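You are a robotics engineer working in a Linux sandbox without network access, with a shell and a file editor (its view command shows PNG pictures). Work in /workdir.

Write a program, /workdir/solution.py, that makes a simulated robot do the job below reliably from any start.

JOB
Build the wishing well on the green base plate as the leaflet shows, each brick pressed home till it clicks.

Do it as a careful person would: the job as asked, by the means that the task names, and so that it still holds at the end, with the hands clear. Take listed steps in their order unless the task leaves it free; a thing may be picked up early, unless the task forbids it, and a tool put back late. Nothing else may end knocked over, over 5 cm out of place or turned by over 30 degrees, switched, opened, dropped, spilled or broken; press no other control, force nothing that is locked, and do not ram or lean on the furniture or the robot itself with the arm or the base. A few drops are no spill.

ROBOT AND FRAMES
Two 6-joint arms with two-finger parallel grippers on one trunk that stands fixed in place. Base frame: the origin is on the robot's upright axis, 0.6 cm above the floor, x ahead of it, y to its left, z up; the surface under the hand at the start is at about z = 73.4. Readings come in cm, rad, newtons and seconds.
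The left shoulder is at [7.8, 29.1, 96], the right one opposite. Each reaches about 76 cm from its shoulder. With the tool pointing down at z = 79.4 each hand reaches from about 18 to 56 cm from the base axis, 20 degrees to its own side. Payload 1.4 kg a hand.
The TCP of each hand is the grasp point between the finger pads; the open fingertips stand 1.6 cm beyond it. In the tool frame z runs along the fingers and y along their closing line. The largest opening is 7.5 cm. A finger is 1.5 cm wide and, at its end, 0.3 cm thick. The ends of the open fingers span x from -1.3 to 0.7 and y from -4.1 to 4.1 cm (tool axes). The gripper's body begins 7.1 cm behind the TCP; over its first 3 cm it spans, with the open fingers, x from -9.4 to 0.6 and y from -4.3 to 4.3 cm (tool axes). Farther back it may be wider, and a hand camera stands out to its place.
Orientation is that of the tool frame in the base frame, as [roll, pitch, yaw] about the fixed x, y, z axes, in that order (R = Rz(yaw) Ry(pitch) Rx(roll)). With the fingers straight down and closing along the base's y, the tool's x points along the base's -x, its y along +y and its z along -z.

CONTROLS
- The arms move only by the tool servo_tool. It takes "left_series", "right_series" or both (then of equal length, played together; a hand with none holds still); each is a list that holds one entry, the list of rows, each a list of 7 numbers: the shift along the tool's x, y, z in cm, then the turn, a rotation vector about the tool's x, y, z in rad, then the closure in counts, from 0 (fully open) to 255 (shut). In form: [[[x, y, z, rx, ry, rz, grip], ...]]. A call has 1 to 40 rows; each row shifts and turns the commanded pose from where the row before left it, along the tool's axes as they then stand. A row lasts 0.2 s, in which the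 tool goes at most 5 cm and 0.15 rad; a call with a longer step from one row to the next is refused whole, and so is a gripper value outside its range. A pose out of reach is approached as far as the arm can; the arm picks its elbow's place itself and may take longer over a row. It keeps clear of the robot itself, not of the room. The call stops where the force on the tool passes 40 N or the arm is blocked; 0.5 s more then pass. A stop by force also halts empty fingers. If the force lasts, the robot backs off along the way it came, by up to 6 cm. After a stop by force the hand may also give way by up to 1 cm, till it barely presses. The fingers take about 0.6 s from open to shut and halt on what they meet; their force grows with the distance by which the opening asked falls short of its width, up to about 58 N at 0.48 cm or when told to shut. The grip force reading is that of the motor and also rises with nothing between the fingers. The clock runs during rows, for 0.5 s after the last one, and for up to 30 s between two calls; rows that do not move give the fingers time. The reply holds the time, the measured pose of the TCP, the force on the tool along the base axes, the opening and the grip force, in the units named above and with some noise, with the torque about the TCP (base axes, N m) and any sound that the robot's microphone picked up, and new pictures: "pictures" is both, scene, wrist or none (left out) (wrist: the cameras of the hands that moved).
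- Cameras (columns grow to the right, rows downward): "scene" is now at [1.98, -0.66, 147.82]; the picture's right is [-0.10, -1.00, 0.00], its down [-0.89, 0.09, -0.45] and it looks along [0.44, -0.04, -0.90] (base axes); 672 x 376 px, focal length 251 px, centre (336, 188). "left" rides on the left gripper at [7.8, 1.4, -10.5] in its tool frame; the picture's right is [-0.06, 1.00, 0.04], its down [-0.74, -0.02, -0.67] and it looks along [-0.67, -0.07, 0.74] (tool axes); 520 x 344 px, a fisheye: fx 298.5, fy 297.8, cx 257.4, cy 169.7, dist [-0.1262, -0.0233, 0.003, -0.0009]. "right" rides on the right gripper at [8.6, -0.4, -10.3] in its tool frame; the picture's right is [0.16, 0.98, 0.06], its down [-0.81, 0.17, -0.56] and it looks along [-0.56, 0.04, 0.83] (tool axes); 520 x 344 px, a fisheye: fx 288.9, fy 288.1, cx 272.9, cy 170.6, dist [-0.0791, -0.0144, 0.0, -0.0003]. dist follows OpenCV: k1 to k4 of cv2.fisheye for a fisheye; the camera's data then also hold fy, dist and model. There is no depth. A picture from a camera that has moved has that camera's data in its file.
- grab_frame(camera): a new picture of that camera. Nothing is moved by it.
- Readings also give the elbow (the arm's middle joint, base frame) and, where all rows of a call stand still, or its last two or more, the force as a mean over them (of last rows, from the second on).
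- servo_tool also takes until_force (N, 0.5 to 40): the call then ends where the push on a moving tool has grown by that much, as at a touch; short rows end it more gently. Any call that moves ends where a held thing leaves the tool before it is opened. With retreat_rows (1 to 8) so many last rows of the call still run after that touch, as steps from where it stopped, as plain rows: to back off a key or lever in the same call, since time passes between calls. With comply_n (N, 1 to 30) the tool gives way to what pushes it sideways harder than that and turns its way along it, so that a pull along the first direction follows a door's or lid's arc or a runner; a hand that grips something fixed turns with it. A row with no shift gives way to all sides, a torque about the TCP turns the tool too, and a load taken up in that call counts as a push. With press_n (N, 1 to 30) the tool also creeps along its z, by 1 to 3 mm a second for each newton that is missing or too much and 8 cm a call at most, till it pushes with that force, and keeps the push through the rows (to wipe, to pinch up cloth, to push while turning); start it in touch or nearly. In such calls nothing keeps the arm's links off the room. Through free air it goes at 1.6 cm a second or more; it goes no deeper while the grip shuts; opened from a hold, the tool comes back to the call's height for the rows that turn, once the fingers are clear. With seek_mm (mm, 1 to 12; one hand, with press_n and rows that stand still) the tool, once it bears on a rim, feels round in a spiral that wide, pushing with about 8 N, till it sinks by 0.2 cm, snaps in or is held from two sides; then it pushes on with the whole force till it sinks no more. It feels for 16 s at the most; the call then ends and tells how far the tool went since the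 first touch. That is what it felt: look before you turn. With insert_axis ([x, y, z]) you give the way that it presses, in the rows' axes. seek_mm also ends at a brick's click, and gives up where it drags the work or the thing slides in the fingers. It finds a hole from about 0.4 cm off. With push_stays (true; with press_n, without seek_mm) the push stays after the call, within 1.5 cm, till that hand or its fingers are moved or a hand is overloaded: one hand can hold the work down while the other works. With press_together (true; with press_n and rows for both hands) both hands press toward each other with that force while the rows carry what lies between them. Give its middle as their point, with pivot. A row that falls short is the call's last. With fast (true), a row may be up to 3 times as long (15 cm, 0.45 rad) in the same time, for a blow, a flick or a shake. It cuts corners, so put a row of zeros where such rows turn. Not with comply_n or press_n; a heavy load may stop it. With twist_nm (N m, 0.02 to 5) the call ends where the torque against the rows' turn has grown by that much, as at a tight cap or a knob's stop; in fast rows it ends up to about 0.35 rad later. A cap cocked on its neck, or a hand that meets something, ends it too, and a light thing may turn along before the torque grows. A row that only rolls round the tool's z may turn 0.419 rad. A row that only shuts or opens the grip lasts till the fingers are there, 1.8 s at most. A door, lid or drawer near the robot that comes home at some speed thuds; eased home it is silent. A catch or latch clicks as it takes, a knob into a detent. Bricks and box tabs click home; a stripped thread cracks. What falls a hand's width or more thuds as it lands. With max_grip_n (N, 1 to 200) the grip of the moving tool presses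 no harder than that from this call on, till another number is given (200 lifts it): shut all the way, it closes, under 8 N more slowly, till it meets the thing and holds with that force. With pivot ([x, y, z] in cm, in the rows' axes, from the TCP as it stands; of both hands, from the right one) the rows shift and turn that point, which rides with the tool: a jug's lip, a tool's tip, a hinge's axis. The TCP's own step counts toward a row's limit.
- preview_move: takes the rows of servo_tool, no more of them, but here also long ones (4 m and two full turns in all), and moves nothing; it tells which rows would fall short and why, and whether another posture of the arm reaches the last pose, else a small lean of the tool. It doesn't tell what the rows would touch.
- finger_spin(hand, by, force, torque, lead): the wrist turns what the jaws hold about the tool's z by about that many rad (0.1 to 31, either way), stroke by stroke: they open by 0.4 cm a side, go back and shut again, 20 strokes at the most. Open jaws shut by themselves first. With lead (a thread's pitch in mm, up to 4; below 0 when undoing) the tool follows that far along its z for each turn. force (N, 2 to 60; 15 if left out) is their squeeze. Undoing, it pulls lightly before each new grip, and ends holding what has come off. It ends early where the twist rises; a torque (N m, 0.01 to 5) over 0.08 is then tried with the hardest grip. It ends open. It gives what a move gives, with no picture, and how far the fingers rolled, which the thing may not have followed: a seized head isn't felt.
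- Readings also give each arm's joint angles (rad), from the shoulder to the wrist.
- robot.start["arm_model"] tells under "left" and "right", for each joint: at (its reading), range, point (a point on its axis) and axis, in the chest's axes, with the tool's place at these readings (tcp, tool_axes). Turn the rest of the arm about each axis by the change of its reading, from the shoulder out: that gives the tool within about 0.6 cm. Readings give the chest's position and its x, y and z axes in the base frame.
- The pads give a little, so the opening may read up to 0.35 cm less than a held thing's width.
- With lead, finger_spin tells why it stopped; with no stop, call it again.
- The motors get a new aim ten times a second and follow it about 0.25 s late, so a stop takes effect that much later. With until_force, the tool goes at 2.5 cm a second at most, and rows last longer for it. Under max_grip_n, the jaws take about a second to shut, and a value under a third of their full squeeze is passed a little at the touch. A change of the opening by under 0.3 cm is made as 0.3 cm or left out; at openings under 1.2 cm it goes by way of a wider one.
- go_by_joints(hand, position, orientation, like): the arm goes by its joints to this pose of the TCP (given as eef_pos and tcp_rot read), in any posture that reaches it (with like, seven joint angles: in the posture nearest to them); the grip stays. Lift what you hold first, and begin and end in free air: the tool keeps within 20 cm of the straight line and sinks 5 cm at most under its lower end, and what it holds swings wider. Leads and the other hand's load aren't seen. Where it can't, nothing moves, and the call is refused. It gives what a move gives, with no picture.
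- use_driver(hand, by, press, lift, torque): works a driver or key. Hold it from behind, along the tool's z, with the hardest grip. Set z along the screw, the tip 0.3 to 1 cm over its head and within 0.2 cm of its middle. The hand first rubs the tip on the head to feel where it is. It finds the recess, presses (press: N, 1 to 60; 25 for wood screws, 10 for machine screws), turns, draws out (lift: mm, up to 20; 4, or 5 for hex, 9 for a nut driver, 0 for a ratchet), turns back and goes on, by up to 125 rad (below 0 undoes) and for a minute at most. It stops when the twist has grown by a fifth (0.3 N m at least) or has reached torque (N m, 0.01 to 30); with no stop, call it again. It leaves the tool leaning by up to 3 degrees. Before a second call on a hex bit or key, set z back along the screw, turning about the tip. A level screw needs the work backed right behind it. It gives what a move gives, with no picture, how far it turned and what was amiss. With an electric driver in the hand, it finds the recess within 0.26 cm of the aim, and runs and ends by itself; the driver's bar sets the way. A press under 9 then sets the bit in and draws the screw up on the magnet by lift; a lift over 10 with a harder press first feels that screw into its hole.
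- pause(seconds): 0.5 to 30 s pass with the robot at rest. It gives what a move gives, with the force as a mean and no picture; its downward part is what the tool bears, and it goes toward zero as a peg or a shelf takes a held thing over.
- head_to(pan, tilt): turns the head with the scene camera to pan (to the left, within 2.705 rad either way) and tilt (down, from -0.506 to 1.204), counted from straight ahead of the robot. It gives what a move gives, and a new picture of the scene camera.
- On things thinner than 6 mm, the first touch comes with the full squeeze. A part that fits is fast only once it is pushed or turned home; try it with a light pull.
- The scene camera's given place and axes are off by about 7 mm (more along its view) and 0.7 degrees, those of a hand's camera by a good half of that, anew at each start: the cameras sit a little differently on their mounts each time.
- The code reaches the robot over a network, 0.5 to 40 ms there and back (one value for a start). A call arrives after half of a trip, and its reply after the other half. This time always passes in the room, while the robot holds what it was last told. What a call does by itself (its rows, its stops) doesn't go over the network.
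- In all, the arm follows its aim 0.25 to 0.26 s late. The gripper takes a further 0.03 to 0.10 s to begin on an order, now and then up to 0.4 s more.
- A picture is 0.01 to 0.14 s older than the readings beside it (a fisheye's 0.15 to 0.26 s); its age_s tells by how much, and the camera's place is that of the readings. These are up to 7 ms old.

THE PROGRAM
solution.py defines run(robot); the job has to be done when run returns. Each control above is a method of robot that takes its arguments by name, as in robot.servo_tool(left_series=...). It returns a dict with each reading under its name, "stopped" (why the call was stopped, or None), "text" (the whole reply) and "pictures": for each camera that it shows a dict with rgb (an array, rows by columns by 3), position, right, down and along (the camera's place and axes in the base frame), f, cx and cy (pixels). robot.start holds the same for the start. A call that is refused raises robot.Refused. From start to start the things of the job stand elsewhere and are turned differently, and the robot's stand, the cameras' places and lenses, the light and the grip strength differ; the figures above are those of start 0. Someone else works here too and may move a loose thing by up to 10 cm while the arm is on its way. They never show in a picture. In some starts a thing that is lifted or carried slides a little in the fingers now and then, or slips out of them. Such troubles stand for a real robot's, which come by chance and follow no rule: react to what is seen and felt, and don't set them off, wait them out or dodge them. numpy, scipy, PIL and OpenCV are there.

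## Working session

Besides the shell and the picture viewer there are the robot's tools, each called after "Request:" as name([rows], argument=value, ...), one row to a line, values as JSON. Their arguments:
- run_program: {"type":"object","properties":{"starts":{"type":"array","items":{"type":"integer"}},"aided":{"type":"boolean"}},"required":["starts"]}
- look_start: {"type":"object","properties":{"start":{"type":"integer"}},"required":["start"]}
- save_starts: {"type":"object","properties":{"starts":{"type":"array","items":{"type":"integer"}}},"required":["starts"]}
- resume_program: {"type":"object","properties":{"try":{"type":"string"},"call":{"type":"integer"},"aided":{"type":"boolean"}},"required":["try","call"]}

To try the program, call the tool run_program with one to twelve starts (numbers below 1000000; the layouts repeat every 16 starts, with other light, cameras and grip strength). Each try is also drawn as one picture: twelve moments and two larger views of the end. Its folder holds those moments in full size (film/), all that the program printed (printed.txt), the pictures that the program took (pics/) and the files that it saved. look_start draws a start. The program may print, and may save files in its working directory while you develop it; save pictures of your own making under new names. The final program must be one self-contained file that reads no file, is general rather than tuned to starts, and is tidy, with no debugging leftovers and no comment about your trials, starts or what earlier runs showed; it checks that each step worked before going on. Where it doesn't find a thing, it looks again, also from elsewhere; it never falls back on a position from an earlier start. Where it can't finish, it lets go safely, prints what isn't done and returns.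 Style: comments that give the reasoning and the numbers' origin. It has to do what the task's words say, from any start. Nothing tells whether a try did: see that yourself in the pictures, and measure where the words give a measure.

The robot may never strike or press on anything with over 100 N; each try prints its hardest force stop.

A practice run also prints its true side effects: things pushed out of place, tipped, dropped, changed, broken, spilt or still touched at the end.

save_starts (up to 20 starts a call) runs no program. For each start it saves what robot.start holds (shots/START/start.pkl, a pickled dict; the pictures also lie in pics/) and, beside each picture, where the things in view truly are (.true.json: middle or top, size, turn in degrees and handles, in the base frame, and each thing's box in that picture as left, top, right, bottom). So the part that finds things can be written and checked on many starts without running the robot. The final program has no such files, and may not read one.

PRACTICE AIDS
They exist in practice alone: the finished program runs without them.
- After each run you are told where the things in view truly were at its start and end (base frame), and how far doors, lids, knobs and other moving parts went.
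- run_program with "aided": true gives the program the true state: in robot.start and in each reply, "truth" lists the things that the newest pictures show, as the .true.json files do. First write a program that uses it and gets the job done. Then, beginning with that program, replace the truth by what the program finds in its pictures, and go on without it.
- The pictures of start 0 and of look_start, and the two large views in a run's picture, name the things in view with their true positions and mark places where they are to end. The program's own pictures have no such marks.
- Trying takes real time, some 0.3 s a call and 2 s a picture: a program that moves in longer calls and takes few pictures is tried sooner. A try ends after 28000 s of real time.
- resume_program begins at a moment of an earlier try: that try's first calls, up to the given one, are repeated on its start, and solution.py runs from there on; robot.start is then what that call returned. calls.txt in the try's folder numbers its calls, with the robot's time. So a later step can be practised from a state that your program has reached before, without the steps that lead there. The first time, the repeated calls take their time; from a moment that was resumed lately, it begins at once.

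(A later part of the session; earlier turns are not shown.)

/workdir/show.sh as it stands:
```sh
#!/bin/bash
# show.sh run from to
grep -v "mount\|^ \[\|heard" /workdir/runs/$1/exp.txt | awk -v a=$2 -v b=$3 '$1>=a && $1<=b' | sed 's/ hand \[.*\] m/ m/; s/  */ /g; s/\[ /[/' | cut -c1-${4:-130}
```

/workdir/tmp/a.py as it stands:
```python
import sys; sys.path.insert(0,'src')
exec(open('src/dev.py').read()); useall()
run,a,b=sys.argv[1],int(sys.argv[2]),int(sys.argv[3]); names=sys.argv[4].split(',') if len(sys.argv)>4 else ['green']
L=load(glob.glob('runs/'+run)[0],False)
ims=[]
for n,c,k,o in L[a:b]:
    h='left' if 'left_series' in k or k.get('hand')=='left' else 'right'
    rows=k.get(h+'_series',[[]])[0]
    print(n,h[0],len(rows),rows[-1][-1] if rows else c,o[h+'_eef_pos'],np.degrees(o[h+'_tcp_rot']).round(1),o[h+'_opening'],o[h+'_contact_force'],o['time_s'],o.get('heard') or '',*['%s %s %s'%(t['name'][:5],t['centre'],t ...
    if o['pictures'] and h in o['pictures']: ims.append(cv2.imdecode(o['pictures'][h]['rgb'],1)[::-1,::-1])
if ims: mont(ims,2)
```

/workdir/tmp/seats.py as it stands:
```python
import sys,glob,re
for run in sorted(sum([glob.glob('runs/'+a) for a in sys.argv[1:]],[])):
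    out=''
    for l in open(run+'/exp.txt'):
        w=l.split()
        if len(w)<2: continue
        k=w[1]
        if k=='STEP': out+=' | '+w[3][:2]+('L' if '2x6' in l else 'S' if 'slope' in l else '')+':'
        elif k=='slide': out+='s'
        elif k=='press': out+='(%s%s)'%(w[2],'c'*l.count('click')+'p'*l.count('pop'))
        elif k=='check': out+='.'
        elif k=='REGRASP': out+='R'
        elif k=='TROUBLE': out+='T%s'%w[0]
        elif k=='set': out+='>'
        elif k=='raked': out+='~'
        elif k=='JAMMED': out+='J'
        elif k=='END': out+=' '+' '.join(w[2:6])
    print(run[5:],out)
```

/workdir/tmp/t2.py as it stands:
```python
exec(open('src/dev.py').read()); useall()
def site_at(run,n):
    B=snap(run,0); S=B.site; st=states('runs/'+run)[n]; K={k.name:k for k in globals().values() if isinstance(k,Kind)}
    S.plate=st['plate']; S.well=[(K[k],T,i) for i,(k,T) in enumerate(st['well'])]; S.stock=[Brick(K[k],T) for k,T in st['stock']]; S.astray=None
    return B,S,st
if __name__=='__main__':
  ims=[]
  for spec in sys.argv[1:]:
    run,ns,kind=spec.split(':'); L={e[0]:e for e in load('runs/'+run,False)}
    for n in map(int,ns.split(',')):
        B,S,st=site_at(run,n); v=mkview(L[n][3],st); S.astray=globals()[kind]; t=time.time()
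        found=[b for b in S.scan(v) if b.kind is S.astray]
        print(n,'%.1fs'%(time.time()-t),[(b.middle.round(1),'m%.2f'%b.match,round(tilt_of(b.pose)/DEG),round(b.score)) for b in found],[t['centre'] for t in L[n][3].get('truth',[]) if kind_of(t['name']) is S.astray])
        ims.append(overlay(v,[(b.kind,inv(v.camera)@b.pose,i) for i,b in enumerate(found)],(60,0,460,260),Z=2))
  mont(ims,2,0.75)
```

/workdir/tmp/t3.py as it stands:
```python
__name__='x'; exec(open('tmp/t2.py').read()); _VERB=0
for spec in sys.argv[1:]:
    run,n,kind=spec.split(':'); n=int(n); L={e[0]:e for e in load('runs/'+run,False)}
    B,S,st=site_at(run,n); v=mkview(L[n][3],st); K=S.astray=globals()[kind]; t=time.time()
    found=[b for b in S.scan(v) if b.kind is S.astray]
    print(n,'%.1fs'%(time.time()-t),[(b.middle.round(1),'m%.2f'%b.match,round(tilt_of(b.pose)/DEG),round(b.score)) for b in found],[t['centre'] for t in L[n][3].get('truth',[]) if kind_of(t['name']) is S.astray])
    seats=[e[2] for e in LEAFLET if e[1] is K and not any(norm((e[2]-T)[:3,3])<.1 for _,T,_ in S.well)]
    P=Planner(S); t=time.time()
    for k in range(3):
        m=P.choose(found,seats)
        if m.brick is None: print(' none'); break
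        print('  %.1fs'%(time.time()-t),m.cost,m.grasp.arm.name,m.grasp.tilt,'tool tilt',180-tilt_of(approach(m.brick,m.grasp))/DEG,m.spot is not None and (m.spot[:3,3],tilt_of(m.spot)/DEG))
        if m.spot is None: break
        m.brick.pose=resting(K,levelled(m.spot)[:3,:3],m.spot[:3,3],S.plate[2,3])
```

```bash
cd /workdir && sh show.sh 026_start62 800 841 170; python tmp/a.py 026_start62 816 842 green | cut -c1-150
```

```text
803 down 0.61 F 1.5 False
804 refine [-0.5 1.5 0.3|-0.2 0.9 0.9] 0.61
806 shut [0.7 0.0 1.4|-0.0 0.1 0.0] 3.07
808 load [-0.3 -0.1 -0.2| 0.2 0.2 0.7] m0.57
810 miss [-4.1 2.1 18.9| 0.6 12.1 3.2] m0.58 SLID
812 miss [0.3 1.1 10.5|-0.5 -0.7 0.4] m0.54
816 miss [0.7 1.9 8.6| 0.6 -2.5 -0.6] m0.50
816 rests [0.7 1.9 8.6]
817 slide 0 0.4 [-9.4 -3.9 -5.5]
823 well sure 0.78 jump 0.7
823 miss [11.0 -0.6 2.3| 0.1 -1.6 -1.0] m0.42 SLID
823 rests [6.5 -0.8 4.2]
826 slide 0 1.2 [-12.5 -0.5 -2.3]
828 well sure 1.06 jump 1.7
828 miss [-18.1 0.1 -0.3|-0.5 2.1 0.0] m0.49 SLID
828 rests [-18.1 0.1 -0.3]
830 well sure 1.06 jump 1.9
830 miss [-18.2 0.2 0.8|-0.3 6.7 0.4] m0.40 SLID
833 miss [-15.1 0.2 -1.4| 0.6 -10.0 0.8] m0.32 SLID
833 rests [-15.1 0.2 -1.4]
835 well sure 1.08 jump 1.4
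835 miss [-19.2 0.1 2.1| 1.0 13.0 2.4] m0.44 SLID
838 well sure 1.05 jump 0.9
838 miss [-19.1 -0.4 -0.1|-1.1 0.1 3.1] m0.42
838 rests [-19.1 -0.4 -0.1]
840 well sure 1.04 jump 2.2
840 miss [-19.5 -0.1 1.0|-0.4 5.5 2.8] m0.34
816 r 1 255 [51.31, -15.92, 81.71] [ 177.9   35.1 -176.5] 3.07 [1.6, 1.5, 1.8] 1166.1  green [48.5, -16.4, 74.7] 95.0
817 r 2 255 [50.53, -16.34, 81.23] [ 179.3   31.2 -175.3] 3.07 [-2.1, -0.4, 0.8] 1167.7  green [48.5, -16.5, 74.7] 95.0
818 r 2 255 [51.35, -16.13, 81.23] [ 178.5   32.8 -175.8] 3.07 [0.5, 0.3, 0.3] 1168.6  green [49.0, -16.4, 74.7] 96.0
819 r 1 255 [51.55, -15.89, 81.11] [ 178.4   33.6 -175.6] 3.07 [0.1, -0.2, 1.3] 1169.4  green [49.3, -16.3, 74.7] 96.0
820 r 1 255 [51.6, -16.05, 81.13] [ 178.3   33.5 -175.7] 3.07 [-0.3, 0.3, 2.1] 1170.1  green [49.3, -16.3, 74.7] 96.0
821 r 1 255 [51.58, -15.83, 81.11] [ 178.4   33.7 -175.5] 3.07 [-0.5, 0.0, 3.8] 1170.8  green [49.4, -16.3, 74.7] 96.0
822 r 2 255 [51.57, -15.81, 81.14] [ 178.4   33.7 -175.5] 3.07 [0.9, 0.4, 0.6] 1171.7  green [49.4, -16.3, 74.7] 96.0
823 r 1 255 [51.57, -15.82, 81.12] [ 178.4   33.7 -175.5] 3.07 [-1.6, -0.4, 0.6] 1172.4  green [49.4, -16.3, 74.7] 96.0
824 r 4 255 [51.3, -15.89, 81.18] [ 178.6   32.9 -174.8] 3.07 [0.7, 0.7, 2.1] 1175.0  green [49.4, -16.3, 74.7] 96.0
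825 r 2 255 [51.21, -15.85, 81.19] [ 178.6   32.8 -174.7] 3.07 [2.5, 0.2, 2.3] 1175.9  green [49.4, -16.3, 74.7] 96.0
826 r 2 255 [50.44, -15.99, 80.98] [ 178.7   30.9 -174.5] 3.07 [0.2, 0.9, 2.0] 1176.8  green [49.5, -16.3, 74.7] 96.0
827 r 1 255 [50.48, -16.03, 81.03] [ 178.7   31.2 -174.5] 3.07 [4.3, 1.7, 1.5] 1177.8  green [49.5, -16.3, 74.7] 96.0
828 r 1 255 [50.5, -16.07, 80.95] [ 178.6   31.2 -174.6] 3.07 [1.0, 1.2, 1.6] 1178.5  green [49.5, -16.3, 74.7] 96.0
829 r 3 255 [51.78, -15.85, 81.79] [ 178.1   32.8 -174.9] 3.07 [-3.6, -1.3, -0.1] 1180.2  green [51.2, -15.9, 75.2] 95.0
830 r 1 255 [51.79, -15.88, 81.82] [ 178.1   32.8 -175. ] 3.07 [-2.3, -0.2, -0.3] 1180.9  green [51.2, -15.9, 75.2] 95.0
831 r 2 255 [52.92, -15.78, 81.49] [ 178.    38.3 -175.3] 3.07 [4.7, 1.7, -1.8] 1182.4 click, pop green [52.7, -15.9, 74.8] 94.0
832 r 5 255 [51.95, -16.07, 80.63] [ 178.5   36.  -174.9] 3.07 [0.2, 0.2, 0.7] 1183.9  green [51.3, -16.2, 74.3] 94.0
833 r 1 255 [51.96, -16.06, 80.64] [ 178.5   36.  -174.9] 3.07 [-1.0, -0.1, 0.1] 1184.6  green [51.3, -16.2, 74.3] 94.0
834 r 3 255 [53.6, -15.99, 81.45] [ 179.1   26.  -175.2] 3.07 [-5.3, -1.3, -1.4] 1186.2 click green [52.7, -16.1, 74.8] 93.0
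835 r 1 255 [53.59, -16.01, 81.47] [ 179.1   26.  -175.1] 3.07 [-2.2, -0.6, -0.8] 1187.0 pop green [52.7, -16.1, 74.8] 93.0
836 r 2 255 [54.73, -15.91, 81.03] [-179.8   38.  -176.7] 3.07 [2.7, 0.0, -1.8] 1188.4 click, pop green [54.3, -16.2, 74.5] 91.0
837 r 5 255 [54.19, -16.04, 80.59] [-179.6   36.7 -176.7] 3.07 [-1.7, -0.8, 1.4] 1189.9  green [53.6, -16.3, 74.3] 91.0
838 r 1 255 [54.19, -16.05, 80.6] [-179.6   36.8 -176.7] 3.07 [-0.5, -1.0, 0.4] 1190.7  green [53.6, -16.3, 74.3] 91.0
839 r 4 255 [55.88, -15.77, 81.59] [179.   36.8 179.9] 3.07 [-2.7, -1.1, -1.5] 1192.5  green [55.6, -15.6, 75.0] 89.0
840 r 1 255 [55.88, -15.77, 81.6] [179.   36.8 179.9] 3.07 [-1.4, 0.1, -0.4] 1193.2  green [55.7, -15.6, 75.0] 89.0
841 r 2 255 [57.4, -15.68, 81.45] [178.2  41.4 176.5] 3.07 [-2.8, -2.1, 0.9] 1194.7  green [57.4, -15.9, 74.9] 85.0
```

```bash
cd /workdir && export OMP_NUM_THREADS=1 OPENBLAS_NUM_THREADS=1 && timeout 500 python tmp/plan2.py 026_start36 026_start33 2>&1 | tail -5; python tmp/t3.py 025_start16:291:SLOPE 2>&1 | grep -v "on plate" | tail -4 | cut -c1-300
```

```text
026_start36: facing [56. 79.] bl:R25(11) gr:L10>R10(1) gr:R30>R15(1) gr:R10(2) gr:R0(5) wh:L10>R10(0) wh:L10>R20(1) pi:R20(0) pi:L10>R10(0) br:R10(5) pu:RAKEr25[-0. -6.]>R25(2) pu:R20(1) pu:R20(1) pu:RAKEl25[-7.  4.]>R25(3) pu: ye:R15(0) 8s
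026_start33: facing [48. 49.] bl:R0(6) gr:R10(1) gr:L20>R10(1) gr:R10(1) gr:R10(2) wh:R20(1) wh:R25(3) pi:R15(0) pi:R30>R10(0) br:R5(0) pu:L10>R10(0) pu:R10(0) pu:R10(0) pu:L10>R10(0) pu:L10>R15(0) ye:R15(0) 5s
291 19.2s [(array([42.9, -8.1, 75.6]), 'm0.75', 1, 36), (array([ 55. , -26.9,  74.9]), 'm0.46', 0, 3)] [[53.8, -28.3, 75.8], [50.8, 17.6, 75.1], [24.1, 26.2, 74.6], [42.4, -9.2, 76.1]]
  0.0s 0.6084211231000467 right 10 tool tilt 9.817895140699505 False
```

Request:
run_program(starts=[36,41,26,31,33,37,24,62], aided=true)

```text
start 36: the program ran to its end; ended at 1728 s after 1104 calls; force stops 0; side effects: none; picture: runs/027_start36/film.png
truly, at the start (base frame, cm): green base plate middle [53.6, -14.9, 74.5], turned 99.0 degrees; blue two-by-two building tile middle [65.4, -23.2, 74.3], turned 12.0 degrees; grey two-by-six brick middle [66.0, -41.8, 75.1], turned -166.0 degrees; grey two-by-six brick middle [53.9, 32.2, 74.6], turned -107.0 degrees; grey two-by-two brick middle [47.3, -4.0, 75.1], turned -80.0 degrees; grey two-by-two brick middle [51.8, -44.6, 75.1], turned 112.0 degrees; white round brick middle [45.2, 18.3, 75.1], turned -57.0 degrees; white round brick middle [41.1, 32.0, 74.6], turned 35.0 degrees; pink round brick middle [60.6, -31.3, 75.1], turned -83.0 degrees; pink round brick middle [48.4, 13.4, 75.1], turned 70.0 degrees; brown two-by-six building plate middle [49.3, -32.2, 74.5], turned -73.0 degrees; purple two-by-two brick middle [64.6, -15.6, 75.1], turned -155.0 degrees; purple two-by-two sloped brick middle [57.4, -28.0, 75.1], turned 37.0 degrees; purple two-by-two sloped brick middle [59.8, 1.8, 75.1], turned -166.0 degrees; purple two-by-two sloped brick middle [46.3, 7.6, 75.1], turned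 -104.0 degrees; purple two-by-two sloped brick middle [63.2, 21.0, 75.1], turned 126.0 degrees
truly, at the end (base frame, cm): green base plate middle [52.8, -15.4, 74.5], turned 100.0 degrees; grey two-by-six brick middle [52.3, -12.2, 75.8], turned -170.0 degrees; grey two-by-six brick middle [53.4, -18.5, 75.8], turned 10.0 degrees; grey two-by-two brick middle [49.7, -15.9, 75.8], turned 10.0 degrees; purple two-by-two sloped brick middle [51.3, -15.7, 84.1], turned -170.0 degrees; purple two-by-two sloped brick middle [49.7, -15.9, 82.2], turned -170.0 degrees; purple two-by-two sloped brick middle [54.4, -15.1, 84.1], turned 10.0 degrees; yellow round brick middle [52.8, -15.4, 86.0], turned 10.0 degrees
The wishing well is built.

start 41: the program ran to its end; ended at 1251 s after 859 calls; force stops 0; side effects: none; picture: runs/027_start41/film.png
truly, at the start (base frame, cm): green base plate middle [41.8, -11.8, 75.5], turned -79.0 degrees; blue two-by-two building tile middle [53.6, -21.5, 75.3], turned -54.0 degrees; grey two-by-six brick middle [47.7, -38.7, 76.1], turned -72.0 degrees; grey two-by-six brick middle [55.9, 15.7, 76.1], turned 41.0 degrees; grey two-by-two brick middle [53.1, -0.3, 76.1], turned -16.0 degrees; grey two-by-two brick middle [52.7, -29.9, 76.1], turned -179.0 degrees; white round brick middle [32.1, 27.0, 75.6], turned 177.0 degrees; white round brick middle [57.6, 30.6, 75.6], turned 156.0 degrees; pink round brick middle [45.2, -22.9, 76.1], turned 17.0 degrees; pink round brick middle [53.8, -6.8, 76.1], turned 173.0 degrees; brown two-by-six building plate middle [34.7, -26.8, 75.5], turned -109.0 degrees; purple two-by-two brick middle [33.6, -40.9, 76.1], turned -73.0 degrees; purple two-by-two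 sloped brick middle [39.7, 20.8, 76.1], turned 129.0 degrees; purple two-by-two sloped brick middle [30.9, 5.5, 75.6], turned -129.0 degrees; purple two-by-two sloped brick middle [46.4, 23.9, 76.1], turned 168.0 degrees; purple two-by-two sloped brick middle [30.5, 15.4, 75.6], turned 102.0 degrees
truly, at the end (base frame, cm): green base plate middle [41.7, -11.9, 75.5], turned -82.0 degrees; blue two-by-two building tile middle [41.7, -11.9, 75.9], turned -82.0 degrees; grey two-by-six brick middle [38.6, -12.3, 76.8], turned 98.0 degrees; grey two-by-two brick middle [41.3, -8.7, 76.8], turned -82.0 degrees; white round brick middle [41.3, -8.7, 78.7], turned 98.0 degrees; pink round brick middle [41.2, -8.7, 80.6], turned -172.0 degrees; brown two-by-six building plate middle [41.7, -11.9, 81.9], turned -82.0 degrees; purple two-by-two brick middle [41.7, -11.9, 83.2], turned 8.0 degrees; purple two-by-two sloped brick middle [41.9, -13.5, 85.1], turned -82.0 degrees; purple two-by-two sloped brick middle [42.2, -15.0, 83.2], turned -81.0 degrees; purple two-by-two sloped brick middle [41.5, -10.3, 85.1], turned 99.0 degrees; purple two-by-two sloped brick middle [41.2, -8.7, 83.2], turned 98.0 degrees; yellow round brick middle [41.7, -11.9, 87.0], turned -171.0 degrees
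The wishing well is built.

start 26: the program ran to its end; ended at 1328 s after 871 calls; force stops 0; side effects: none; picture: runs/027_start26/film.png
truly, at the start (base frame, cm): green base plate middle [45.9, 2.4, 74.3], turned -116.0 degrees; blue two-by-two building tile middle [48.8, -13.5, 74.1], turned -102.0 degrees; grey two-by-six brick middle [53.1, -27.7, 74.9], turned 160.0 degrees; grey two-by-six brick middle [53.5, 34.0, 74.9], turned 16.0 degrees; grey two-by-two brick middle [53.0, 13.2, 74.9], turned -6.0 degrees; grey two-by-two brick middle [47.2, 27.0, 74.9], turned -179.0 degrees; white round brick middle [31.5, 40.7, 74.4], turned 130.0 degrees; white round brick middle [30.3, 33.9, 74.4], turned 90.0 degrees; pink round brick middle [57.8, 14.0, 74.9], turned 33.0 degrees; pink round brick middle [49.1, -20.9, 74.9], turned 165.0 degrees; brown two-by-six building plate middle [41.3, -10.8, 74.3], turned -11.0 degrees; purple two-by-two brick middle [30.2, 21.1, 74.4], turned -66.0 degrees; purple two-by-two sloped brick middle [54.3, -13.7, 74.9], turned 109.0 degrees; purple two-by-two sloped brick middle [38.3, 12.4, 74.9], turned -153.0 degrees; purple two-by-two sloped brick middle [37.3, -29.7, 74.9], turned -14.0 degrees; purple two-by-two sloped brick middle [38.1, 44.7, 74.4], turned 151.0 degrees
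truly, at the end (base frame, cm): green base plate middle [45.8, 1.9, 74.3], turned -118.0 degrees; blue two-by-two building tile middle [45.8, 1.9, 74.7], turned -28.0 degrees; grey two-by-six brick middle [44.3, -0.9, 75.6], turned 152.0 degrees; grey two-by-six brick middle [47.3, 4.8, 75.6], turned -28.0 degrees; grey two-by-two brick middle [48.6, 0.4, 75.6], turned -118.0 degrees; grey two-by-two brick middle [43.0, 3.4, 75.6], turned 62.0 degrees; white round brick middle [43.0, 3.4, 77.5], turned -28.0 degrees; white round brick middle [48.6, 0.4, 77.5], turned 62.0 degrees; pink round brick middle [48.6, 0.4, 79.4], turned -28.0 degrees; pink round brick middle [43.0, 3.4, 79.4], turned 152.0 degrees; brown two-by-six building plate middle [45.8, 1.9, 80.7], turned -28.0 degrees; purple two-by-two brick middle [45.8, 1.9, 82.0], turned -28.0 degrees; purple two-by-two sloped brick middle [48.6, 0.4, 82.0], turned -28.0 degrees; purple two-by-two sloped brick middle [44.4, 2.7, 83.9], turned 152.0 degrees; purple two-by-two sloped brick middle [47.2, 1.2, 83.9], turned -28.0 degrees; purple two-by-two sloped brick middle [43.0, 3.4, 82.0], turned 152.0 degrees
The wishing well is built.

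start 31: the program ran to its end; ended at 1339 s after 871 calls; force stops 0; side effects: none; picture: runs/027_start31/film.png
truly, at the start (base frame, cm): green base plate middle [39.7, 3.2, 74.3], turned 104.0 degrees; blue two-by-two building tile middle [41.6, -9.4, 74.1], turned 107.0 degrees; grey two-by-six brick middle [39.7, -25.9, 75.0], turned -77.0 degrees; grey two-by-six brick middle [48.6, 29.0, 75.0], turned 136.0 degrees; grey two-by-two brick middle [31.3, 37.8, 75.0], turned -180.0 degrees; grey two-by-two brick middle [55.9, -19.1, 75.0], turned 40.0 degrees; white round brick middle [37.5, 49.6, 74.5], turned -94.0 degrees; white round brick middle [42.2, 35.6, 75.0], turned 103.0 degrees; pink round brick middle [35.8, 15.0, 75.0], turned 129.0 degrees; pink round brick middle [47.5, 21.7, 75.0], turned -132.0 degrees; brown two-by-six building plate middle [36.8, -11.8, 74.3], turned -90.0 degrees; purple two-by-two brick middle [53.2, 11.5, 75.0], turned -30.0 degrees; purple two-by-two sloped brick middle [49.5, -13.8, 75.0], turned -52.0 degrees; purple two-by-two sloped brick middle [53.0, -1.2, 75.0], turned 162.0 degrees; purple two-by-two sloped brick middle [24.6, 33.4, 74.5], turned -25.0 degrees; purple two-by-two sloped brick middle [26.7, 45.5, 74.5], turned 79.0 degrees
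truly, at the end (base frame, cm): green base plate middle [39.4, 3.1, 74.3], turned 104.0 degrees; blue two-by-two building tile middle [39.4, 3.1, 74.7], turned 104.0 degrees; grey two-by-six brick middle [40.2, 0.0, 75.6], turned 14.0 degrees; grey two-by-six brick middle [38.7, 6.2, 75.6], turned -166.0 degrees; grey two-by-two brick middle [42.5, 3.8, 75.6], turned 104.0 degrees; grey two-by-two brick middle [36.3, 2.3, 75.6], turned 104.0 degrees; white round brick middle [42.5, 3.8, 77.5], turned -166.0 degrees; white round brick middle [36.3, 2.3, 77.5], turned 14.0 degrees; pink round brick middle [42.5, 3.8, 79.4], turned -166.0 degrees; brown two-by-six building plate middle [39.4, 3.0, 80.7], turned -166.0 degrees; purple two-by-two brick middle [39.4, 3.0, 82.0], turned 14.0 degrees; purple two-by-two sloped brick middle [36.3, 2.3, 82.0], turned -166.0 degrees; purple two-by-two sloped brick middle [37.9, 2.6, 83.9], turned -166.0 degrees; purple two-by-two sloped brick middle [41.0, 3.4, 83.9], turned 14.0 degrees; purple two-by-two sloped brick middle [42.5, 3.8, 82.0], turned 14.0 degrees; yellow round brick middle [39.4, 3.0, 85.9], turned -76.0 degrees
The wishing well is built.

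start 33: the program ran to its end; ended at 1356 s after 939 calls; force stops 0; side effects: none; picture: runs/027_start33/film.png
truly, at the start (base frame, cm): green base plate middle [49.9, -16.6, 75.6], turned 161.0 degrees; blue two-by-two building tile middle [52.4, -28.1, 75.3], turned -99.0 degrees; grey two-by-six brick middle [41.8, -46.5, 76.2], turned -71.0 degrees; grey two-by-six brick middle [58.8, 14.8, 76.2], turned -34.0 degrees; grey two-by-two brick middle [50.3, -4.2, 76.2], turned 159.0 degrees; grey two-by-two brick middle [48.2, -47.4, 76.2], turned -70.0 degrees; white round brick middle [48.9, 11.0, 76.2], turned 11.0 degrees; white round brick middle [42.0, 12.2, 76.2], turned -61.0 degrees; pink round brick middle [59.4, -0.2, 76.2], turned 122.0 degrees; pink round brick middle [58.8, -25.2, 76.2], turned 133.0 degrees; brown two-by-six building plate middle [39.6, -30.9, 75.6], turned -74.0 degrees; purple two-by-two brick middle [51.3, 18.9, 76.2], turned -53.0 degrees; purple two-by-two sloped brick middle [30.0, -29.0, 75.7], turned -54.0 degrees; purple two-by-two sloped brick middle [33.1, -4.8, 75.7], turned -151.0 degrees; purple two-by-two sloped brick middle [51.4, 26.9, 75.7], turned 68.0 degrees; purple two-by-two sloped brick middle [34.3, 25.9, 75.7], turned -153.0 degrees
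truly, at the end (base frame, cm): green base plate middle [50.1, -16.8, 75.6], turned 159.0 degrees; grey two-by-six brick middle [48.9, -19.8, 76.8], turned -21.0 degrees; grey two-by-six brick middle [51.2, -13.8, 76.8], turned -21.0 degrees; grey two-by-two brick middle [47.1, -15.7, 76.8], turned 159.0 degrees; grey two-by-two brick middle [53.1, -18.0, 76.8], turned 69.0 degrees; white round brick middle [53.1, -18.0, 78.8], turned 69.0 degrees; white round brick middle [47.1, -15.7, 78.8], turned -21.0 degrees; pink round brick middle [53.1, -18.0, 80.7], turned 69.0 degrees; pink round brick middle [47.1, -15.7, 80.7], turned 159.0 degrees; brown two-by-six building plate middle [50.1, -16.8, 82.0], turned -21.0 degrees; purple two-by-two brick middle [50.1, -16.8, 83.2], turned -111.0 degrees; purple two-by-two sloped brick middle [53.1, -18.0, 83.2], turned -21.0 degrees; purple two-by-two sloped brick middle [47.1, -15.7, 83.2], turned 159.0 degrees; purple two-by-two sloped brick middle [51.6, -17.4, 85.2], turned -21.0 degrees; purple two-by-two sloped brick middle [48.6, -16.3, 85.2], turned 159.0 degrees; yellow round brick middle [50.1, -16.8, 87.1], turned -21.0 degrees
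The wishing well is built.

start 37: the program ran to its end; ended at 1465 s after 994 calls; force stops 0; side effects: none; picture: runs/027_start37/film.png
truly, at the start (base frame, cm): green base plate middle [48.7, -16.4, 74.3], turned 100.0 degrees; blue two-by-two building tile middle [47.0, -27.5, 74.1], turned -110.0 degrees; grey two-by-six brick middle [40.6, -45.2, 75.0], turned 98.0 degrees; grey two-by-six brick middle [61.9, 6.9, 75.0], turned 94.0 degrees; grey two-by-two brick middle [58.4, -4.1, 75.0], turned 158.0 degrees; grey two-by-two brick middle [48.8, -50.8, 75.0], turned 180.0 degrees; white round brick middle [39.5, 28.7, 74.5], turned 25.0 degrees; white round brick middle [60.1, -22.2, 75.0], turned 170.0 degrees; pink round brick middle [49.6, -40.1, 75.0], turned 38.0 degrees; pink round brick middle [58.6, 19.6, 75.0], turned -156.0 degrees; brown two-by-six building plate middle [41.0, -32.9, 74.3], turned -90.0 degrees; purple two-by-two brick middle [35.2, 13.3, 74.5], turned -73.0 degrees; purple two-by-two sloped brick middle [51.3, -0.3, 75.0], turned 25.0 degrees; purple two-by-two sloped brick middle [33.2, 3.2, 74.5], turned -165.0 degrees; purple two-by-two sloped brick middle [48.5, 17.6, 75.0], turned 76.0 degrees; purple two-by-two sloped brick middle [46.4, 10.9, 75.0], turned 12.0 degrees
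truly, at the end (base frame, cm): green base plate middle [47.9, -16.6, 74.3], turned 103.0 degrees; grey two-by-six brick middle [48.6, -19.7, 75.6], turned -167.0 degrees; grey two-by-six brick middle [47.1, -13.4, 75.6], turned 13.0 degrees; grey two-by-two brick middle [44.7, -17.3, 75.6], turned 13.0 degrees; purple two-by-two sloped brick middle [44.7, -17.3, 82.0], turned -167.0 degrees; purple two-by-two sloped brick middle [46.3, -16.9, 83.9], turned -167.0 degrees; yellow round brick middle [47.8, -16.6, 85.9], turned -167.0 degrees
The wishing well is built.

start 24: the program ran to its end; ended at 1247 s after 877 calls; force stops 0; side effects: none; picture: runs/027_start24/film.png
truly, at the start (base frame, cm): green base plate middle [38.7, 4.9, 75.7], turned 83.0 degrees; blue two-by-two building tile middle [48.3, -12.7, 75.5], turned -159.0 degrees; grey two-by-six brick middle [38.9, -29.7, 76.4], turned -20.0 degrees; grey two-by-six brick middle [47.2, 28.8, 76.4], turned 178.0 degrees; grey two-by-two brick middle [37.8, 23.5, 76.4], turned -67.0 degrees; grey two-by-two brick middle [42.8, 18.2, 76.4], turned 44.0 degrees; white round brick middle [32.0, 31.4, 76.4], turned 15.0 degrees; white round brick middle [39.8, 35.7, 76.4], turned -30.0 degrees; pink round brick middle [44.2, -23.8, 76.4], turned 162.0 degrees; pink round brick middle [50.1, 11.2, 76.4], turned 108.0 degrees; brown two-by-six building plate middle [36.2, -8.6, 75.7], turned -163.0 degrees; purple two-by-two brick middle [24.2, 36.0, 75.9], turned 138.0 degrees; purple two-by-two sloped brick middle [26.3, -19.8, 75.9], turned -16.0 degrees; purple two-by-two sloped brick middle [27.1, 0.3, 75.9], turned 156.0 degrees; purple two-by-two sloped brick middle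 [23.4, 28.6, 75.9], turned -32.0 degrees; purple two-by-two sloped brick middle [51.8, -2.7, 76.4], turned 168.0 degrees
truly, at the end (base frame, cm): green base plate middle [38.5, 4.8, 75.7], turned 84.0 degrees; blue two-by-two building tile middle [38.5, 4.8, 76.2], turned 173.0 degrees; grey two-by-six brick middle [38.1, 1.6, 77.0], turned -6.0 degrees; grey two-by-six brick middle [38.8, 7.9, 77.0], turned 174.0 degrees; grey two-by-two brick middle [41.7, 4.4, 77.0], turned 174.0 degrees; grey two-by-two brick middle [35.3, 5.1, 77.0], turned -6.0 degrees; white round brick middle [35.3, 5.1, 78.9], turned -96.0 degrees; white round brick middle [41.7, 4.4, 78.9], turned -96.0 degrees; pink round brick middle [35.3, 5.1, 80.8], turned 173.0 degrees; pink round brick middle [41.7, 4.4, 80.8], turned 84.0 degrees; brown two-by-six building plate middle [38.5, 4.8, 82.1], turned 174.0 degrees; purple two-by-two brick middle [38.5, 4.8, 83.4], turned 174.0 degrees; purple two-by-two sloped brick middle [40.1, 4.6, 85.3], turned -6.0 degrees; purple two-by-two sloped brick middle [41.7, 4.4, 83.4], turned -6.0 degrees; purple two-by-two sloped brick middle [36.9, 5.0, 85.3], turned 174.0 degrees; purple two-by-two sloped brick middle [35.3, 5.1, 83.4], turned 174.0 degrees
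The wishing well is built.

start 62: the program ran to its end; ended at 1671 s after 1167 calls; force stops 1, the hardest at 40 N; side effects: none; picture: runs/027_start62/film.png
truly, at the start (base frame, cm): green base plate middle [51.7, -16.7, 74.3], turned 81.0 degrees; blue two-by-two building tile middle [66.0, -34.1, 74.1], turned 0.0 degrees; grey two-by-six brick middle [61.0, -47.4, 74.9], turned 92.0 degrees; grey two-by-six brick middle [50.9, 9.7, 74.9], turned -143.0 degrees; grey two-by-two brick middle [63.1, 1.3, 74.9], turned -152.0 degrees; grey two-by-two brick middle [49.7, -5.6, 74.9], turned 151.0 degrees; white round brick middle [39.5, 12.0, 74.4], turned 106.0 degrees; white round brick middle [61.6, 25.4, 74.4], turned 100.0 degrees; pink round brick middle [67.8, -7.6, 74.9], turned -141.0 degrees; pink round brick middle [68.5, 8.0, 74.9], turned -178.0 degrees; brown two-by-six building plate middle [47.9, -30.9, 74.3], turned -101.0 degrees; purple two-by-two brick middle [48.9, 14.5, 74.9], turned 108.0 degrees; purple two-by-two sloped brick middle [39.1, -40.1, 74.4], turned 115.0 degrees; purple two-by-two sloped brick middle [51.6, -50.9, 74.9], turned -165.0 degrees; purple two-by-two sloped brick middle [64.1, -25.5, 74.9], turned -145.0 degrees; purple two-by-two sloped brick middle [50.7, 24.3, 74.4], turned 127.0 degrees
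truly, at the end (base frame, cm): green base plate middle [51.4, -16.3, 74.3], turned 82.0 degrees; blue two-by-two building tile middle [51.4, -16.3, 74.7], turned -8.0 degrees; grey two-by-six brick middle [51.9, -13.2, 75.6], turned 172.0 degrees; grey two-by-six brick middle [51.0, -19.5, 75.6], turned 172.0 degrees; grey two-by-two brick middle [54.6, -16.8, 75.5], turned -98.0 degrees; grey two-by-two brick middle [48.3, -15.9, 75.5], turned 172.0 degrees; white round brick middle [54.6, -16.8, 77.5], turned 82.0 degrees; white round brick middle [48.3, -15.9, 77.5], turned 82.0 degrees; pink round brick middle [54.6, -16.8, 79.4], turned 172.0 degrees; pink round brick middle [48.3, -15.9, 79.4], turned 172.0 degrees; brown two-by-six building plate middle [51.4, -16.4, 80.7], turned 172.0 degrees; purple two-by-two sloped brick middle [48.3, -15.9, 81.9], turned 172.0 degrees; purple two-by-two sloped brick middle [49.8, -16.1, 83.9], turned 172.0 degrees; purple two-by-two sloped brick middle [53.0, -16.6, 83.9], turned -8.0 degrees; purple two-by-two sloped brick middle [54.6, -16.8, 81.9], turned -8.0 degrees; yellow round brick middle [51.4, -16.4, 85.8], turned -98.0 degrees
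The wishing well is built.
```

```bash
cd /workdir && rm -rf tmp/src_027 && cp -r src tmp/src_027 && python tmp/seats.py '027_*' | cut -c1-900; grep -E "TROUBLE|REGRASP|JAMMED|SLID|pop|well sure|thud" runs/027_*/exp.txt | cut -c10-200 | sed 's/exp.txt//'
```

```text
027_start24  | bl:s.(25c). | grL:s(23).(36).(36).(36).(36c). | grL:s(23).(36).(36).(36).(25c). | gr:s(23).(25c). | gr:s(23).(25c). | wh:s(16c). | wh:s(16c). | pi:s(23).(36).Rs(23).(25c). | pi:s(16c). | brL:s(23c). | pu:s(16c). | puS:s(23).(13c). | puS:s(16c). | puS:> | puS:ss(16c). | puS:> | puS:s(23).(25c). | ye:s(23c). sim 1247 s cpu
027_start26  | bl:s.(25c). | grL:s(23).(36).(36).(36).(36).(25c). | grL:ss(23).(36).(36).(25c). | gr:s(16c). | gr:> | gr:s(23).(13c). | wh:s(16c). | wh:s(16c). | pi:s(16c). | pi:s(16c). | brL:s(23c). | pu:T571> | pu:s(23).(13). | puS:s(23).(13c). | puS:s(16c). | puS:T735> | puS:s(16c). | puS:s(23).(13c). | ye:s(23c). sim 1328 s cpu
027_start31  | bl:s.(25c). | grL:s(23).(36).(36).(36).(36ccp). | grL:s(23).(36).(36).(36).(25c). | gr:s(23).(13c). | gr:s(23).(13). | wh:s(16c). | wh:s(16c). | pi:s(23).(25c). | pi:s(23c). | brL:s(23c). | pu:s(16c). | puS:s(16c). | puS:s(23).(25c). | puS:> | puS:s(23).(25c). | puS:> | puS:s(16c). | ye:s(23).(25c). sim 1339 s cpu
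027_start33  | bl:s.(25c). | grL:s(23).(36).(36).(36).(36).(25c). | grL:> | grL:ss(23).(36).(36).(36).(36c). | gr:s(16c). | gr:ss(16c). | wh:s(23).(13c). | wh:s(16c). | pi:s(23c). | pi:> | pi:s(16c). | brL:s(23c). | pu:> | pu:s(16c). | puS:s(23).(13c). | puS:s(23).(25c). | puS:> | puS:s(23).(25c). | puS:> | puS:s(16c). | ye:s(23).(13). sim 1356 s cpu
027_start36  | bl:> | bl:T72 | bl:s.Rs.(36).Rs.(13c). | grL:> | grL:s(23).(36).(36).(25c). | grL:> | grL:sss(23).(36).(36).(36).(25c). | gr:s(16c). | gr:s(16c). | wh:> | wh:s(16c). | wh:> | wh:s(23).(13c). | pi:s(16c). | pi:> | pi:s(16c). | brL:s(23c). | pu:> | pu:s(16c). | puS:s(23).(13c). | puS:s(23).(25c). | puS:~ | puS:> | puS:s(16c). | puS:T969 | puS:> | puS:ss(23).(13). | ye:s(16c). sim 1728 s cpu
027_start37  | bl:s.(25c). | grL:s(23).(36).(36).(36).(25c). | grL:~ | grL:> | grL:s(23).(36).(36).(36).(25c). | gr:s(16c). | gr:> | gr:ss(16c). | wh:s(16c). | wh:> | wh:s(16c). | pi:s(16c). | pi:> | pi:s(16c). | brL:s(23).(13c). | pu:s(23).(13c). | puS:s(23).(13c). | puS:sss(23).(13c). | puS:ss(23).(13c). | puS:> | puS:s(23).(13c). | ye:> | ye:s(16c). sim 1465 s cpu
027_start41  | bl:s.(36).(36).Rs.(25c). | grL:s(23).(36).(36).(25c). | grL:s(23).(36).(36).(36).(25c). | gr:s(16c). | gr:s(23).(13). | wh:s(16c). | wh:s(16c). | pi:s(16cc). | pi:s(16cc). | brL:s(23).(36).(13c). | pu:s(23c). | puS:s(23).(25c). | puS:s(16c). | puS:ss(23).(13c). | puS:> | puS:s(23).(13c). | ye:s(16c). sim 1251 s cpu
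027_start62  | bl:> | bl:s.(25c). | grL:> | grL:s(23).(36).T187.(36).(25c). | grL:> | grL:s(23).(36).(36).(36).(25c). | gr:s(23).(13). | gr:~ | gr:ss(23).(13c). | wh:s(23).(13c). | wh:> | wh:s(16c). | pi:~ | pi:s(16c). | pi:~ | pi:> | pi:s(16c). | brL:s(23).(36).(13c). | pu:> | pu:ss(23).(13c). | puS:s(23).(13c). | puS:> | puS:ssss(23).(13). | puS:s(23).(13c). | puS:> | puS:s(23).(13). | ye:~ | ye:> | ye:s(23c). sim 1671 s cpu
start24/:324    well sure 0.82 jump 0.2
start24/:465   REGRASP
start26/:426    well sure 0.83 jump 0.1
start26/:428    well sure 0.77 jump 0.1
start26/:433    well sure 0.74 jump 0.1
start26/:438    well sure 0.77 jump 0.1
start26/:445    well sure 0.82 jump 0.1
start26/:535    well sure 0.82 jump 0.2
start26/:537    well sure 0.82 jump 0.1
start26/:542    well sure 0.84 jump 0.1
start26/:548    well sure 0.83 jump 0.1
start26/:556    well sure 0.81 jump 0.1
start26/:571    well sure 0.81 jump 0.1
start26/:571 TROUBLE the base plate is not where it was
start26/:600    well sure 0.80 jump 0.0
start26/:602    well sure 0.80 jump 0.0
start26/:606    well sure 0.80 jump 0.1
start26/:610    well sure 0.82 jump 0.1
start26/:619    well sure 0.85 jump 0.1
start26/:629    well sure 0.83 jump 0.1
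start26/:647    well sure 0.82 jump 0.1
start26/:653    well sure 0.85 jump 0.1
start26/:735    well sure 0.81 jump 0.1
start26/:735 TROUBLE the base plate is not where it was
start26/:766    well sure 0.85 jump 0.1
start31/:160       !  heard: click, pop
start31/:161    press 36 ['click', 'pop', 'click'] [ -4.9   4.3 -12.7]
start31/:166    check [ 0.1  0.1  0.3| 0.5  0.0 -0.0] rawz 0.3 m0.64 ['click', 'pop', 'click']
start36/: 72 TROUBLE the right arm stopped (stopped in row 2 (right hand): the held thing left the tool; the commanded pose is now the measured one)
start36/:108   REGRASP
start36/:140   REGRASP
start36/:743   load [-4.6 -0.2 -2.4| 0.2  0.1  0.3] m0.73 SLID
start36/:855   load [-3.3 -0.1 -4.1|-0.1 -1.1  0.2] m0.59 SLID
start36/:969 TROUBLE no hand gets at the purple slope
start37/:647   load [-2.2  0.1 -5.4|-0.9  0.7 -0.7] m0.53 SLID
start41/: 89   REGRASP
start41/:456       !  heard: pop
start41/:472    check [-0.1 -0.3  0.0| 1.0 -0.1  0.6] rawz -0.6 m0.66 ['pop', 'click', 'click']
start41/:491       !  heard: pop
start41/:506    check [ 0.1  0.6  0.0|-0.4  0.7  0.1] rawz -0.6 m0.56 ['pop', 'click', 'click']
start62/:187 TROUBLE the right arm stopped (stopped in row 6 (right hand): the force on the tool passed its limit at 40 N (the readings are from after the stop); the commanded pose is 
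```

View /workdir/runs/027_start62/film.png

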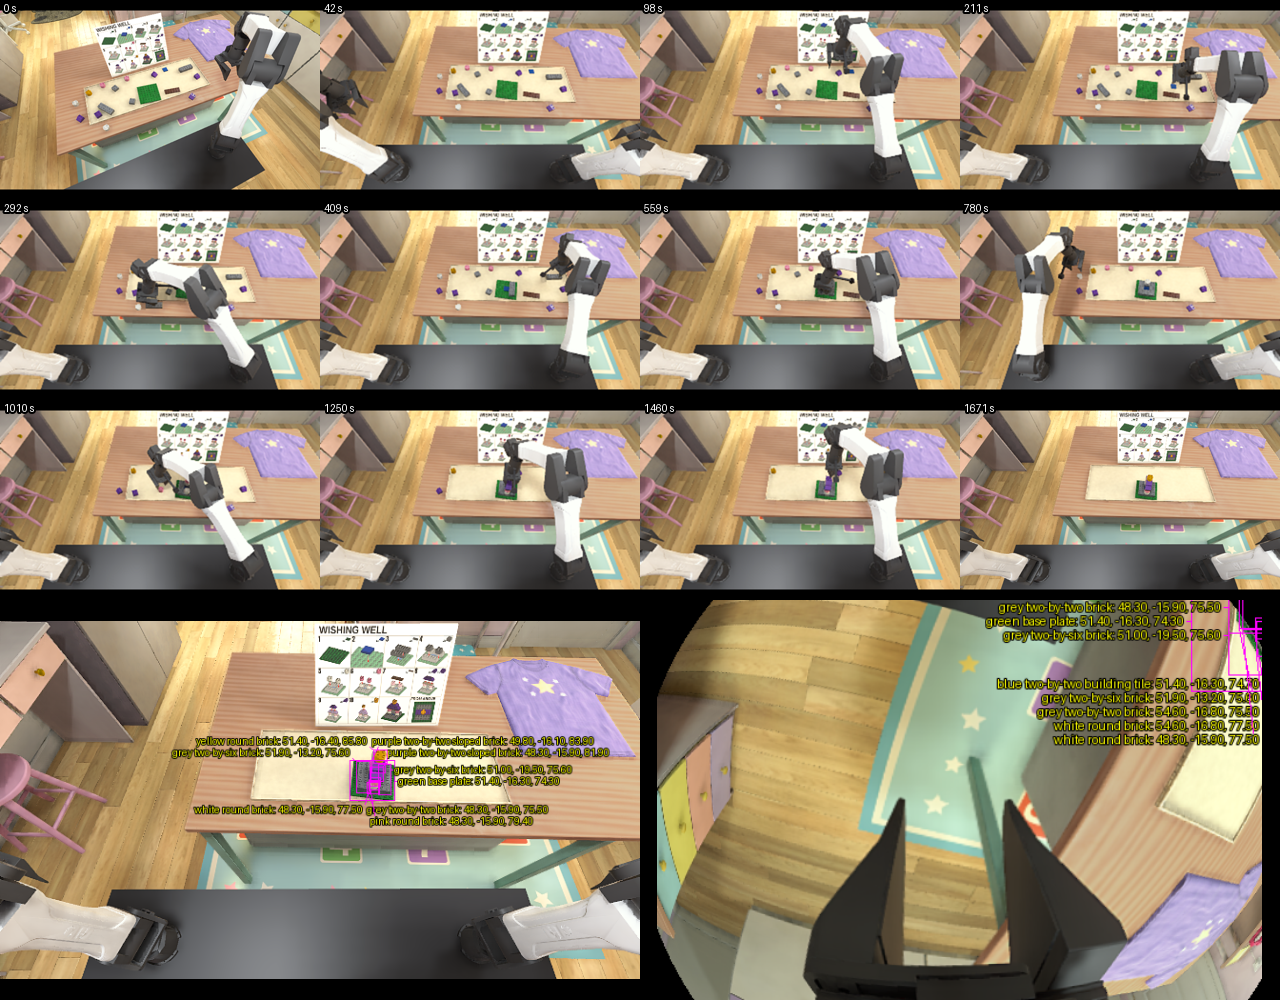

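```bash
cd /workdir && sh show.sh 027_start41 370 472 140 | grep -v -E "hover|refine|grasp|down|shut"; python tmp/a.py 027_start41 452 458 white | cut -c1-190; sh show.sh 027_start41 52 112 140;  sh show.sh 027_start36 56 165 140
```

```text
380 load [0.9 -0.0 -0.3|-0.0 0.4 0.1] m0.46
382 miss [1.4 0.6 22.0| 0.1 -0.9 1.2] m0.48
384 miss [-0.2 -0.6 8.3| 0.2 -0.5 0.6] m0.47
388 miss [0.5 -0.0 3.0| 0.2 -0.3 1.1] m0.41
388 rests [0.1 0.2 3.3]
391 slide 0 1.2 [-1.5 -1.5 0.2]
393 miss [0.4 0.0 2.9| 0.2 -0.1 1.1] m0.40
393 rests [0.1 0.2 3.3]
395 press 16 ['click'] [-1.1 1.2 -5.6]
400 check [0.2 0.2 0.3|-0.1 -1.0 -0.0] rawz 0.0 m0.65 ['click']
400 STEP 5 white round brick t=660 cost 3.6 [57.29 31.03 75.08]
414 load [-0.4 0.1 -0.8| 0.9 0.2 0.1] m0.61
416 miss [-1.3 -1.0 38.4|-0.1 -0.2 0.8] m0.62
418 miss [-1.4 -0.4 9.3|-0.3 -0.0 -0.4] m0.47
422 miss [-0.1 -1.4 2.9|-0.4 0.4 -1.1] m0.42
422 rests [-0.4 -0.3 3.6]
425 slide 0 1.2 [1.7 1.2 0.2]
427 miss [-0.0 -1.5 2.9|-0.0 0.1 -1.1] m0.42
427 rests [-0.3 -0.4 3.6]
429 press 16 ['click'] [-4. 0.7 -6.7]
434 check [-0.1 -0.3 0.3| 0.3 -0.1 -0.1] rawz -0.4 m0.51 ['click']
434 STEP 6 pink round brick t=706 cost 0.0 [44.8 -22.95 75.68]
450 load [-0.4 0.1 -0.3|-0.0 0.6 -0.2] m0.43
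452 miss [1.0 -3.0 23.7|-0.1 0.5 0.6] m0.39
454 miss [-0.3 -1.0 10.0| 0.1 -0.2 0.1] m0.37
459 miss [0.4 -0.1 2.9|-0.1 -0.3 0.2] m0.39
459 rests [-0. -0.1 3.3]
463 slide 0 1.7 [0.4 3.3 0.2]
465 miss [0.6 -0.1 2.6| 0.6 0.1 0.3] m0.40
465 rests [0.2 -0.1 3. ]
467 press 16 ['click', 'click'] [-0.3 -1.4 -4.8]
472 check [-0.1 -0.3 0.0| 1.0 -0.1 0.6] rawz -0.6 m0.66 ['pop', 'click', 'click']
472 STEP 6 pink round brick t=759 cost 0.4 [53.73 -6.75 76.14]
452 r 1 255 [41.83, -14.97, 84.19] [-178.9   11.6 -163.2] 3.07 [0.9, 1.3, -0.2] 739.3  white [40.8, -8.6, 78.7] 101.0 white [42.0, -14.9, 78.7] 102.0
453 r 2 255 [41.61, -14.8, 82.81] [-179.2   12.3 -164. ] 3.07 [0.2, 0.3, 0.3] 740.7  white [40.8, -8.6, 78.7] 101.0 white [42.0, -14.9, 78.7] 102.0
454 r 1 255 [41.61, -14.81, 82.81] [-179.2   12.3 -164. ] 3.07 [-0.7, -0.6, -1.1] 741.4  white [40.8, -8.6, 78.7] 101.0 white [42.0, -14.9, 78.7] 102.0
455 r 1 255 [41.63, -14.73, 82.11] [-179.2   12.2 -164. ] 3.07 [0.4, 0.5, 0.8] 742.9  white [40.8, -8.7, 78.7] 101.0 white [41.9, -15.0, 78.7] 101.0
456 r 1 255 [41.64, -14.75, 82.07] [-179.2   12.2 -164. ] 3.07 [-2.9, -0.5, 2.4] 743.6 pop white [40.8, -8.7, 78.7] 101.0 white [42.0, -15.0, 78.7] 101.0
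457 r 1 255 [41.62, -14.7, 82.07] [-179.2   12.3 -164. ] 3.07 [0.4, -0.2, 4.3] 744.4  white [40.8, -8.7, 78.7] 101.0 white [42.0, -15.0, 78.7] 101.0
 52 miss [0.5 -1.1 20.1|-0.3 0.5 0.2] m0.78
 54 miss [-1.0 0.5 9.1| 0.3 0.0 0.2] m0.76
 58 miss [-0.8 0.5 3.9|-0.1 0.2 -0.1] m0.68
 58 rests [-0.3 0.6 3.3]
 60 slide 0 0.8 [0.6 -1.8 -0.1]
 62 miss [-0.9 0.5 4.0|-0.1 0.2 0.2] m0.69
 62 rests [-0.2 0.6 3.3]
 66 check [-0.3 0.4 3.3| 0.5 -0.3 0.4] rawz 4.8 m0.93 []
 74 press 36 [] [-6.1 -1.9 -9.1]
 78 check [0.8 -1.1 4.2|-0.4 -0.3 21.7] rawz 4.0 m0.30 []
 85 press 36 [] [-5.6 -1.2 -9.3]
 89 check [0.7 -1.2 4.2|-0.2 -0.0 21.7] rawz 3.8 m0.28 []
 89 REGRASP
 97 miss [0.0 0.0 3.7|-0.2 0.3 -0.2] m0.60
 97 rests [0.1 0. 3.6]
100 slide 0 1.2 [-1.7 -0.2 -0.4]
102 miss [-0.0 0.0 3.4| 0.1 0.2 0.2] m0.60
102 rests [0.1 0. 3.3]
106 check [-0.0 0.0 3.3| 0.7 -0.2 -0.2] rawz 3.2 m0.92 []
 58 STEP 2 blue tile t=211 cost 6.0 [56.26 -39.51 74.35]
 60 hover [('blue tile', 0.92, 0, array([0.3, -0.1, -0.1])), ('grey 2x2 brick', 0.74, 0, array([-5.5, -6.5, 0.7])), ('purple slope', 0.78, 1
 60 grasp right 10 0 cost 6.2 seat
 62 refine [-0.4 0.4 0.3| 0.2 -0.1 0.1] 0.92
 66 ground 0.02 F 2.8 True
 67 refine [0.3 0.8 -0.2| 0.6 0.4 -0.1] 0.86
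 71 shut [2.0 -0.0 2.6|-0.0 0.1 0.0] 2.99
 72 ! stopped in row 2 (right hand): the held thing left the tool; the commanded pose is now the measured one stopped in row 2 (right hand):
 72 TROUBLE the right arm stopped (stopped in row 2 (right hand): the held thing left the tool; the commanded pose is now the measured one)
 76 sweep [56. -40. 74.] 15 [(array([ 57., -40., 74.]), 0.91, 0)]
 76 STEP 2 blue tile t=236 cost 6.8 [56.57 -40.15 74.17]
 78 hover [('blue tile', 0.94, 1, array([-0. , -0.2, 0.1])), ('pink round brick', 0.83, 0, array([3.5, 7.1, 0.7])), ('grey 2x6 brick', 0.63,
 78 grasp right 0 0 cost 6.8 seat
 80 refine [0.9 0.4 0.9| 0.3 -0.2 -0.2] 0.90
 83 ground -0.05 F 2.6 True
 84 refine [1.2 0.2 -0.1|-0.3 -0.0 0.3] 0.88
 88 shut [0.9 -0.0 2.3| 0.0 -0.1 -0.0] 3.06
 90 load [-1.2 -0.1 -3.0|-0.3 -0.1 -0.3] m0.80
 93 miss [1.7 1.5 21.1| 0.1 0.6 -0.8] m0.65
 95 miss [0.4 0.6 9.8| 0.3 0.2 -0.2] m0.60
 99 miss [0.3 0.5 3.3| 0.3 0.1 -0.1] m0.65
 99 rests [0.1 0.5 3. ]
102 slide 0 1.2 [-0.4 -1.7 -0.3]
104 miss [0.4 0.1 3.4|-0.3 -0.2 -0.1] m0.64
104 rests [0.2 0. 3. ]
108 check [1.0 1.4 4.2|-1.0 0.5 -0.2] rawz 3.6 m0.85 []
108 REGRASP
118 miss [0.6 2.2 3.3|-0.1 0.2 -0.1] m0.69
118 rests [1.2 2.3 4.2]
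121 slide 0 1.2 [-2.1 -3.6 -0.3]
123 miss [0.1 0.2 3.3| 0.4 0.3 -0.2] m0.65
123 rests [-0. 0.2 3. ]
127 check [0.5 1.4 4.2|-0.4 0.5 -0.3] rawz 3.2 m0.84 []
136 press 36 [] [-6.3 -0.1 -14.3]
140 check [0.4 1.6 4.2|-0.8 -0.1 -0.3] rawz 3.5 m0.74 []
140 REGRASP
150 miss [-0.4 0.2 2.4| 0.2 -0.7 0.1] m0.66
150 rests [-0.1 0.2 3. ]
153 slide 0 1.2 [0.8 -1.6 0. ]
155 miss [-0.5 0.1 2.3|-0.3 -0.5 0.1] m0.65
155 rests [-0.1 0.2 3. ]
159 check [-0.1 0.1 2.7| 0.0 -0.6 -0.0] rawz 2.4 m0.84 []
```

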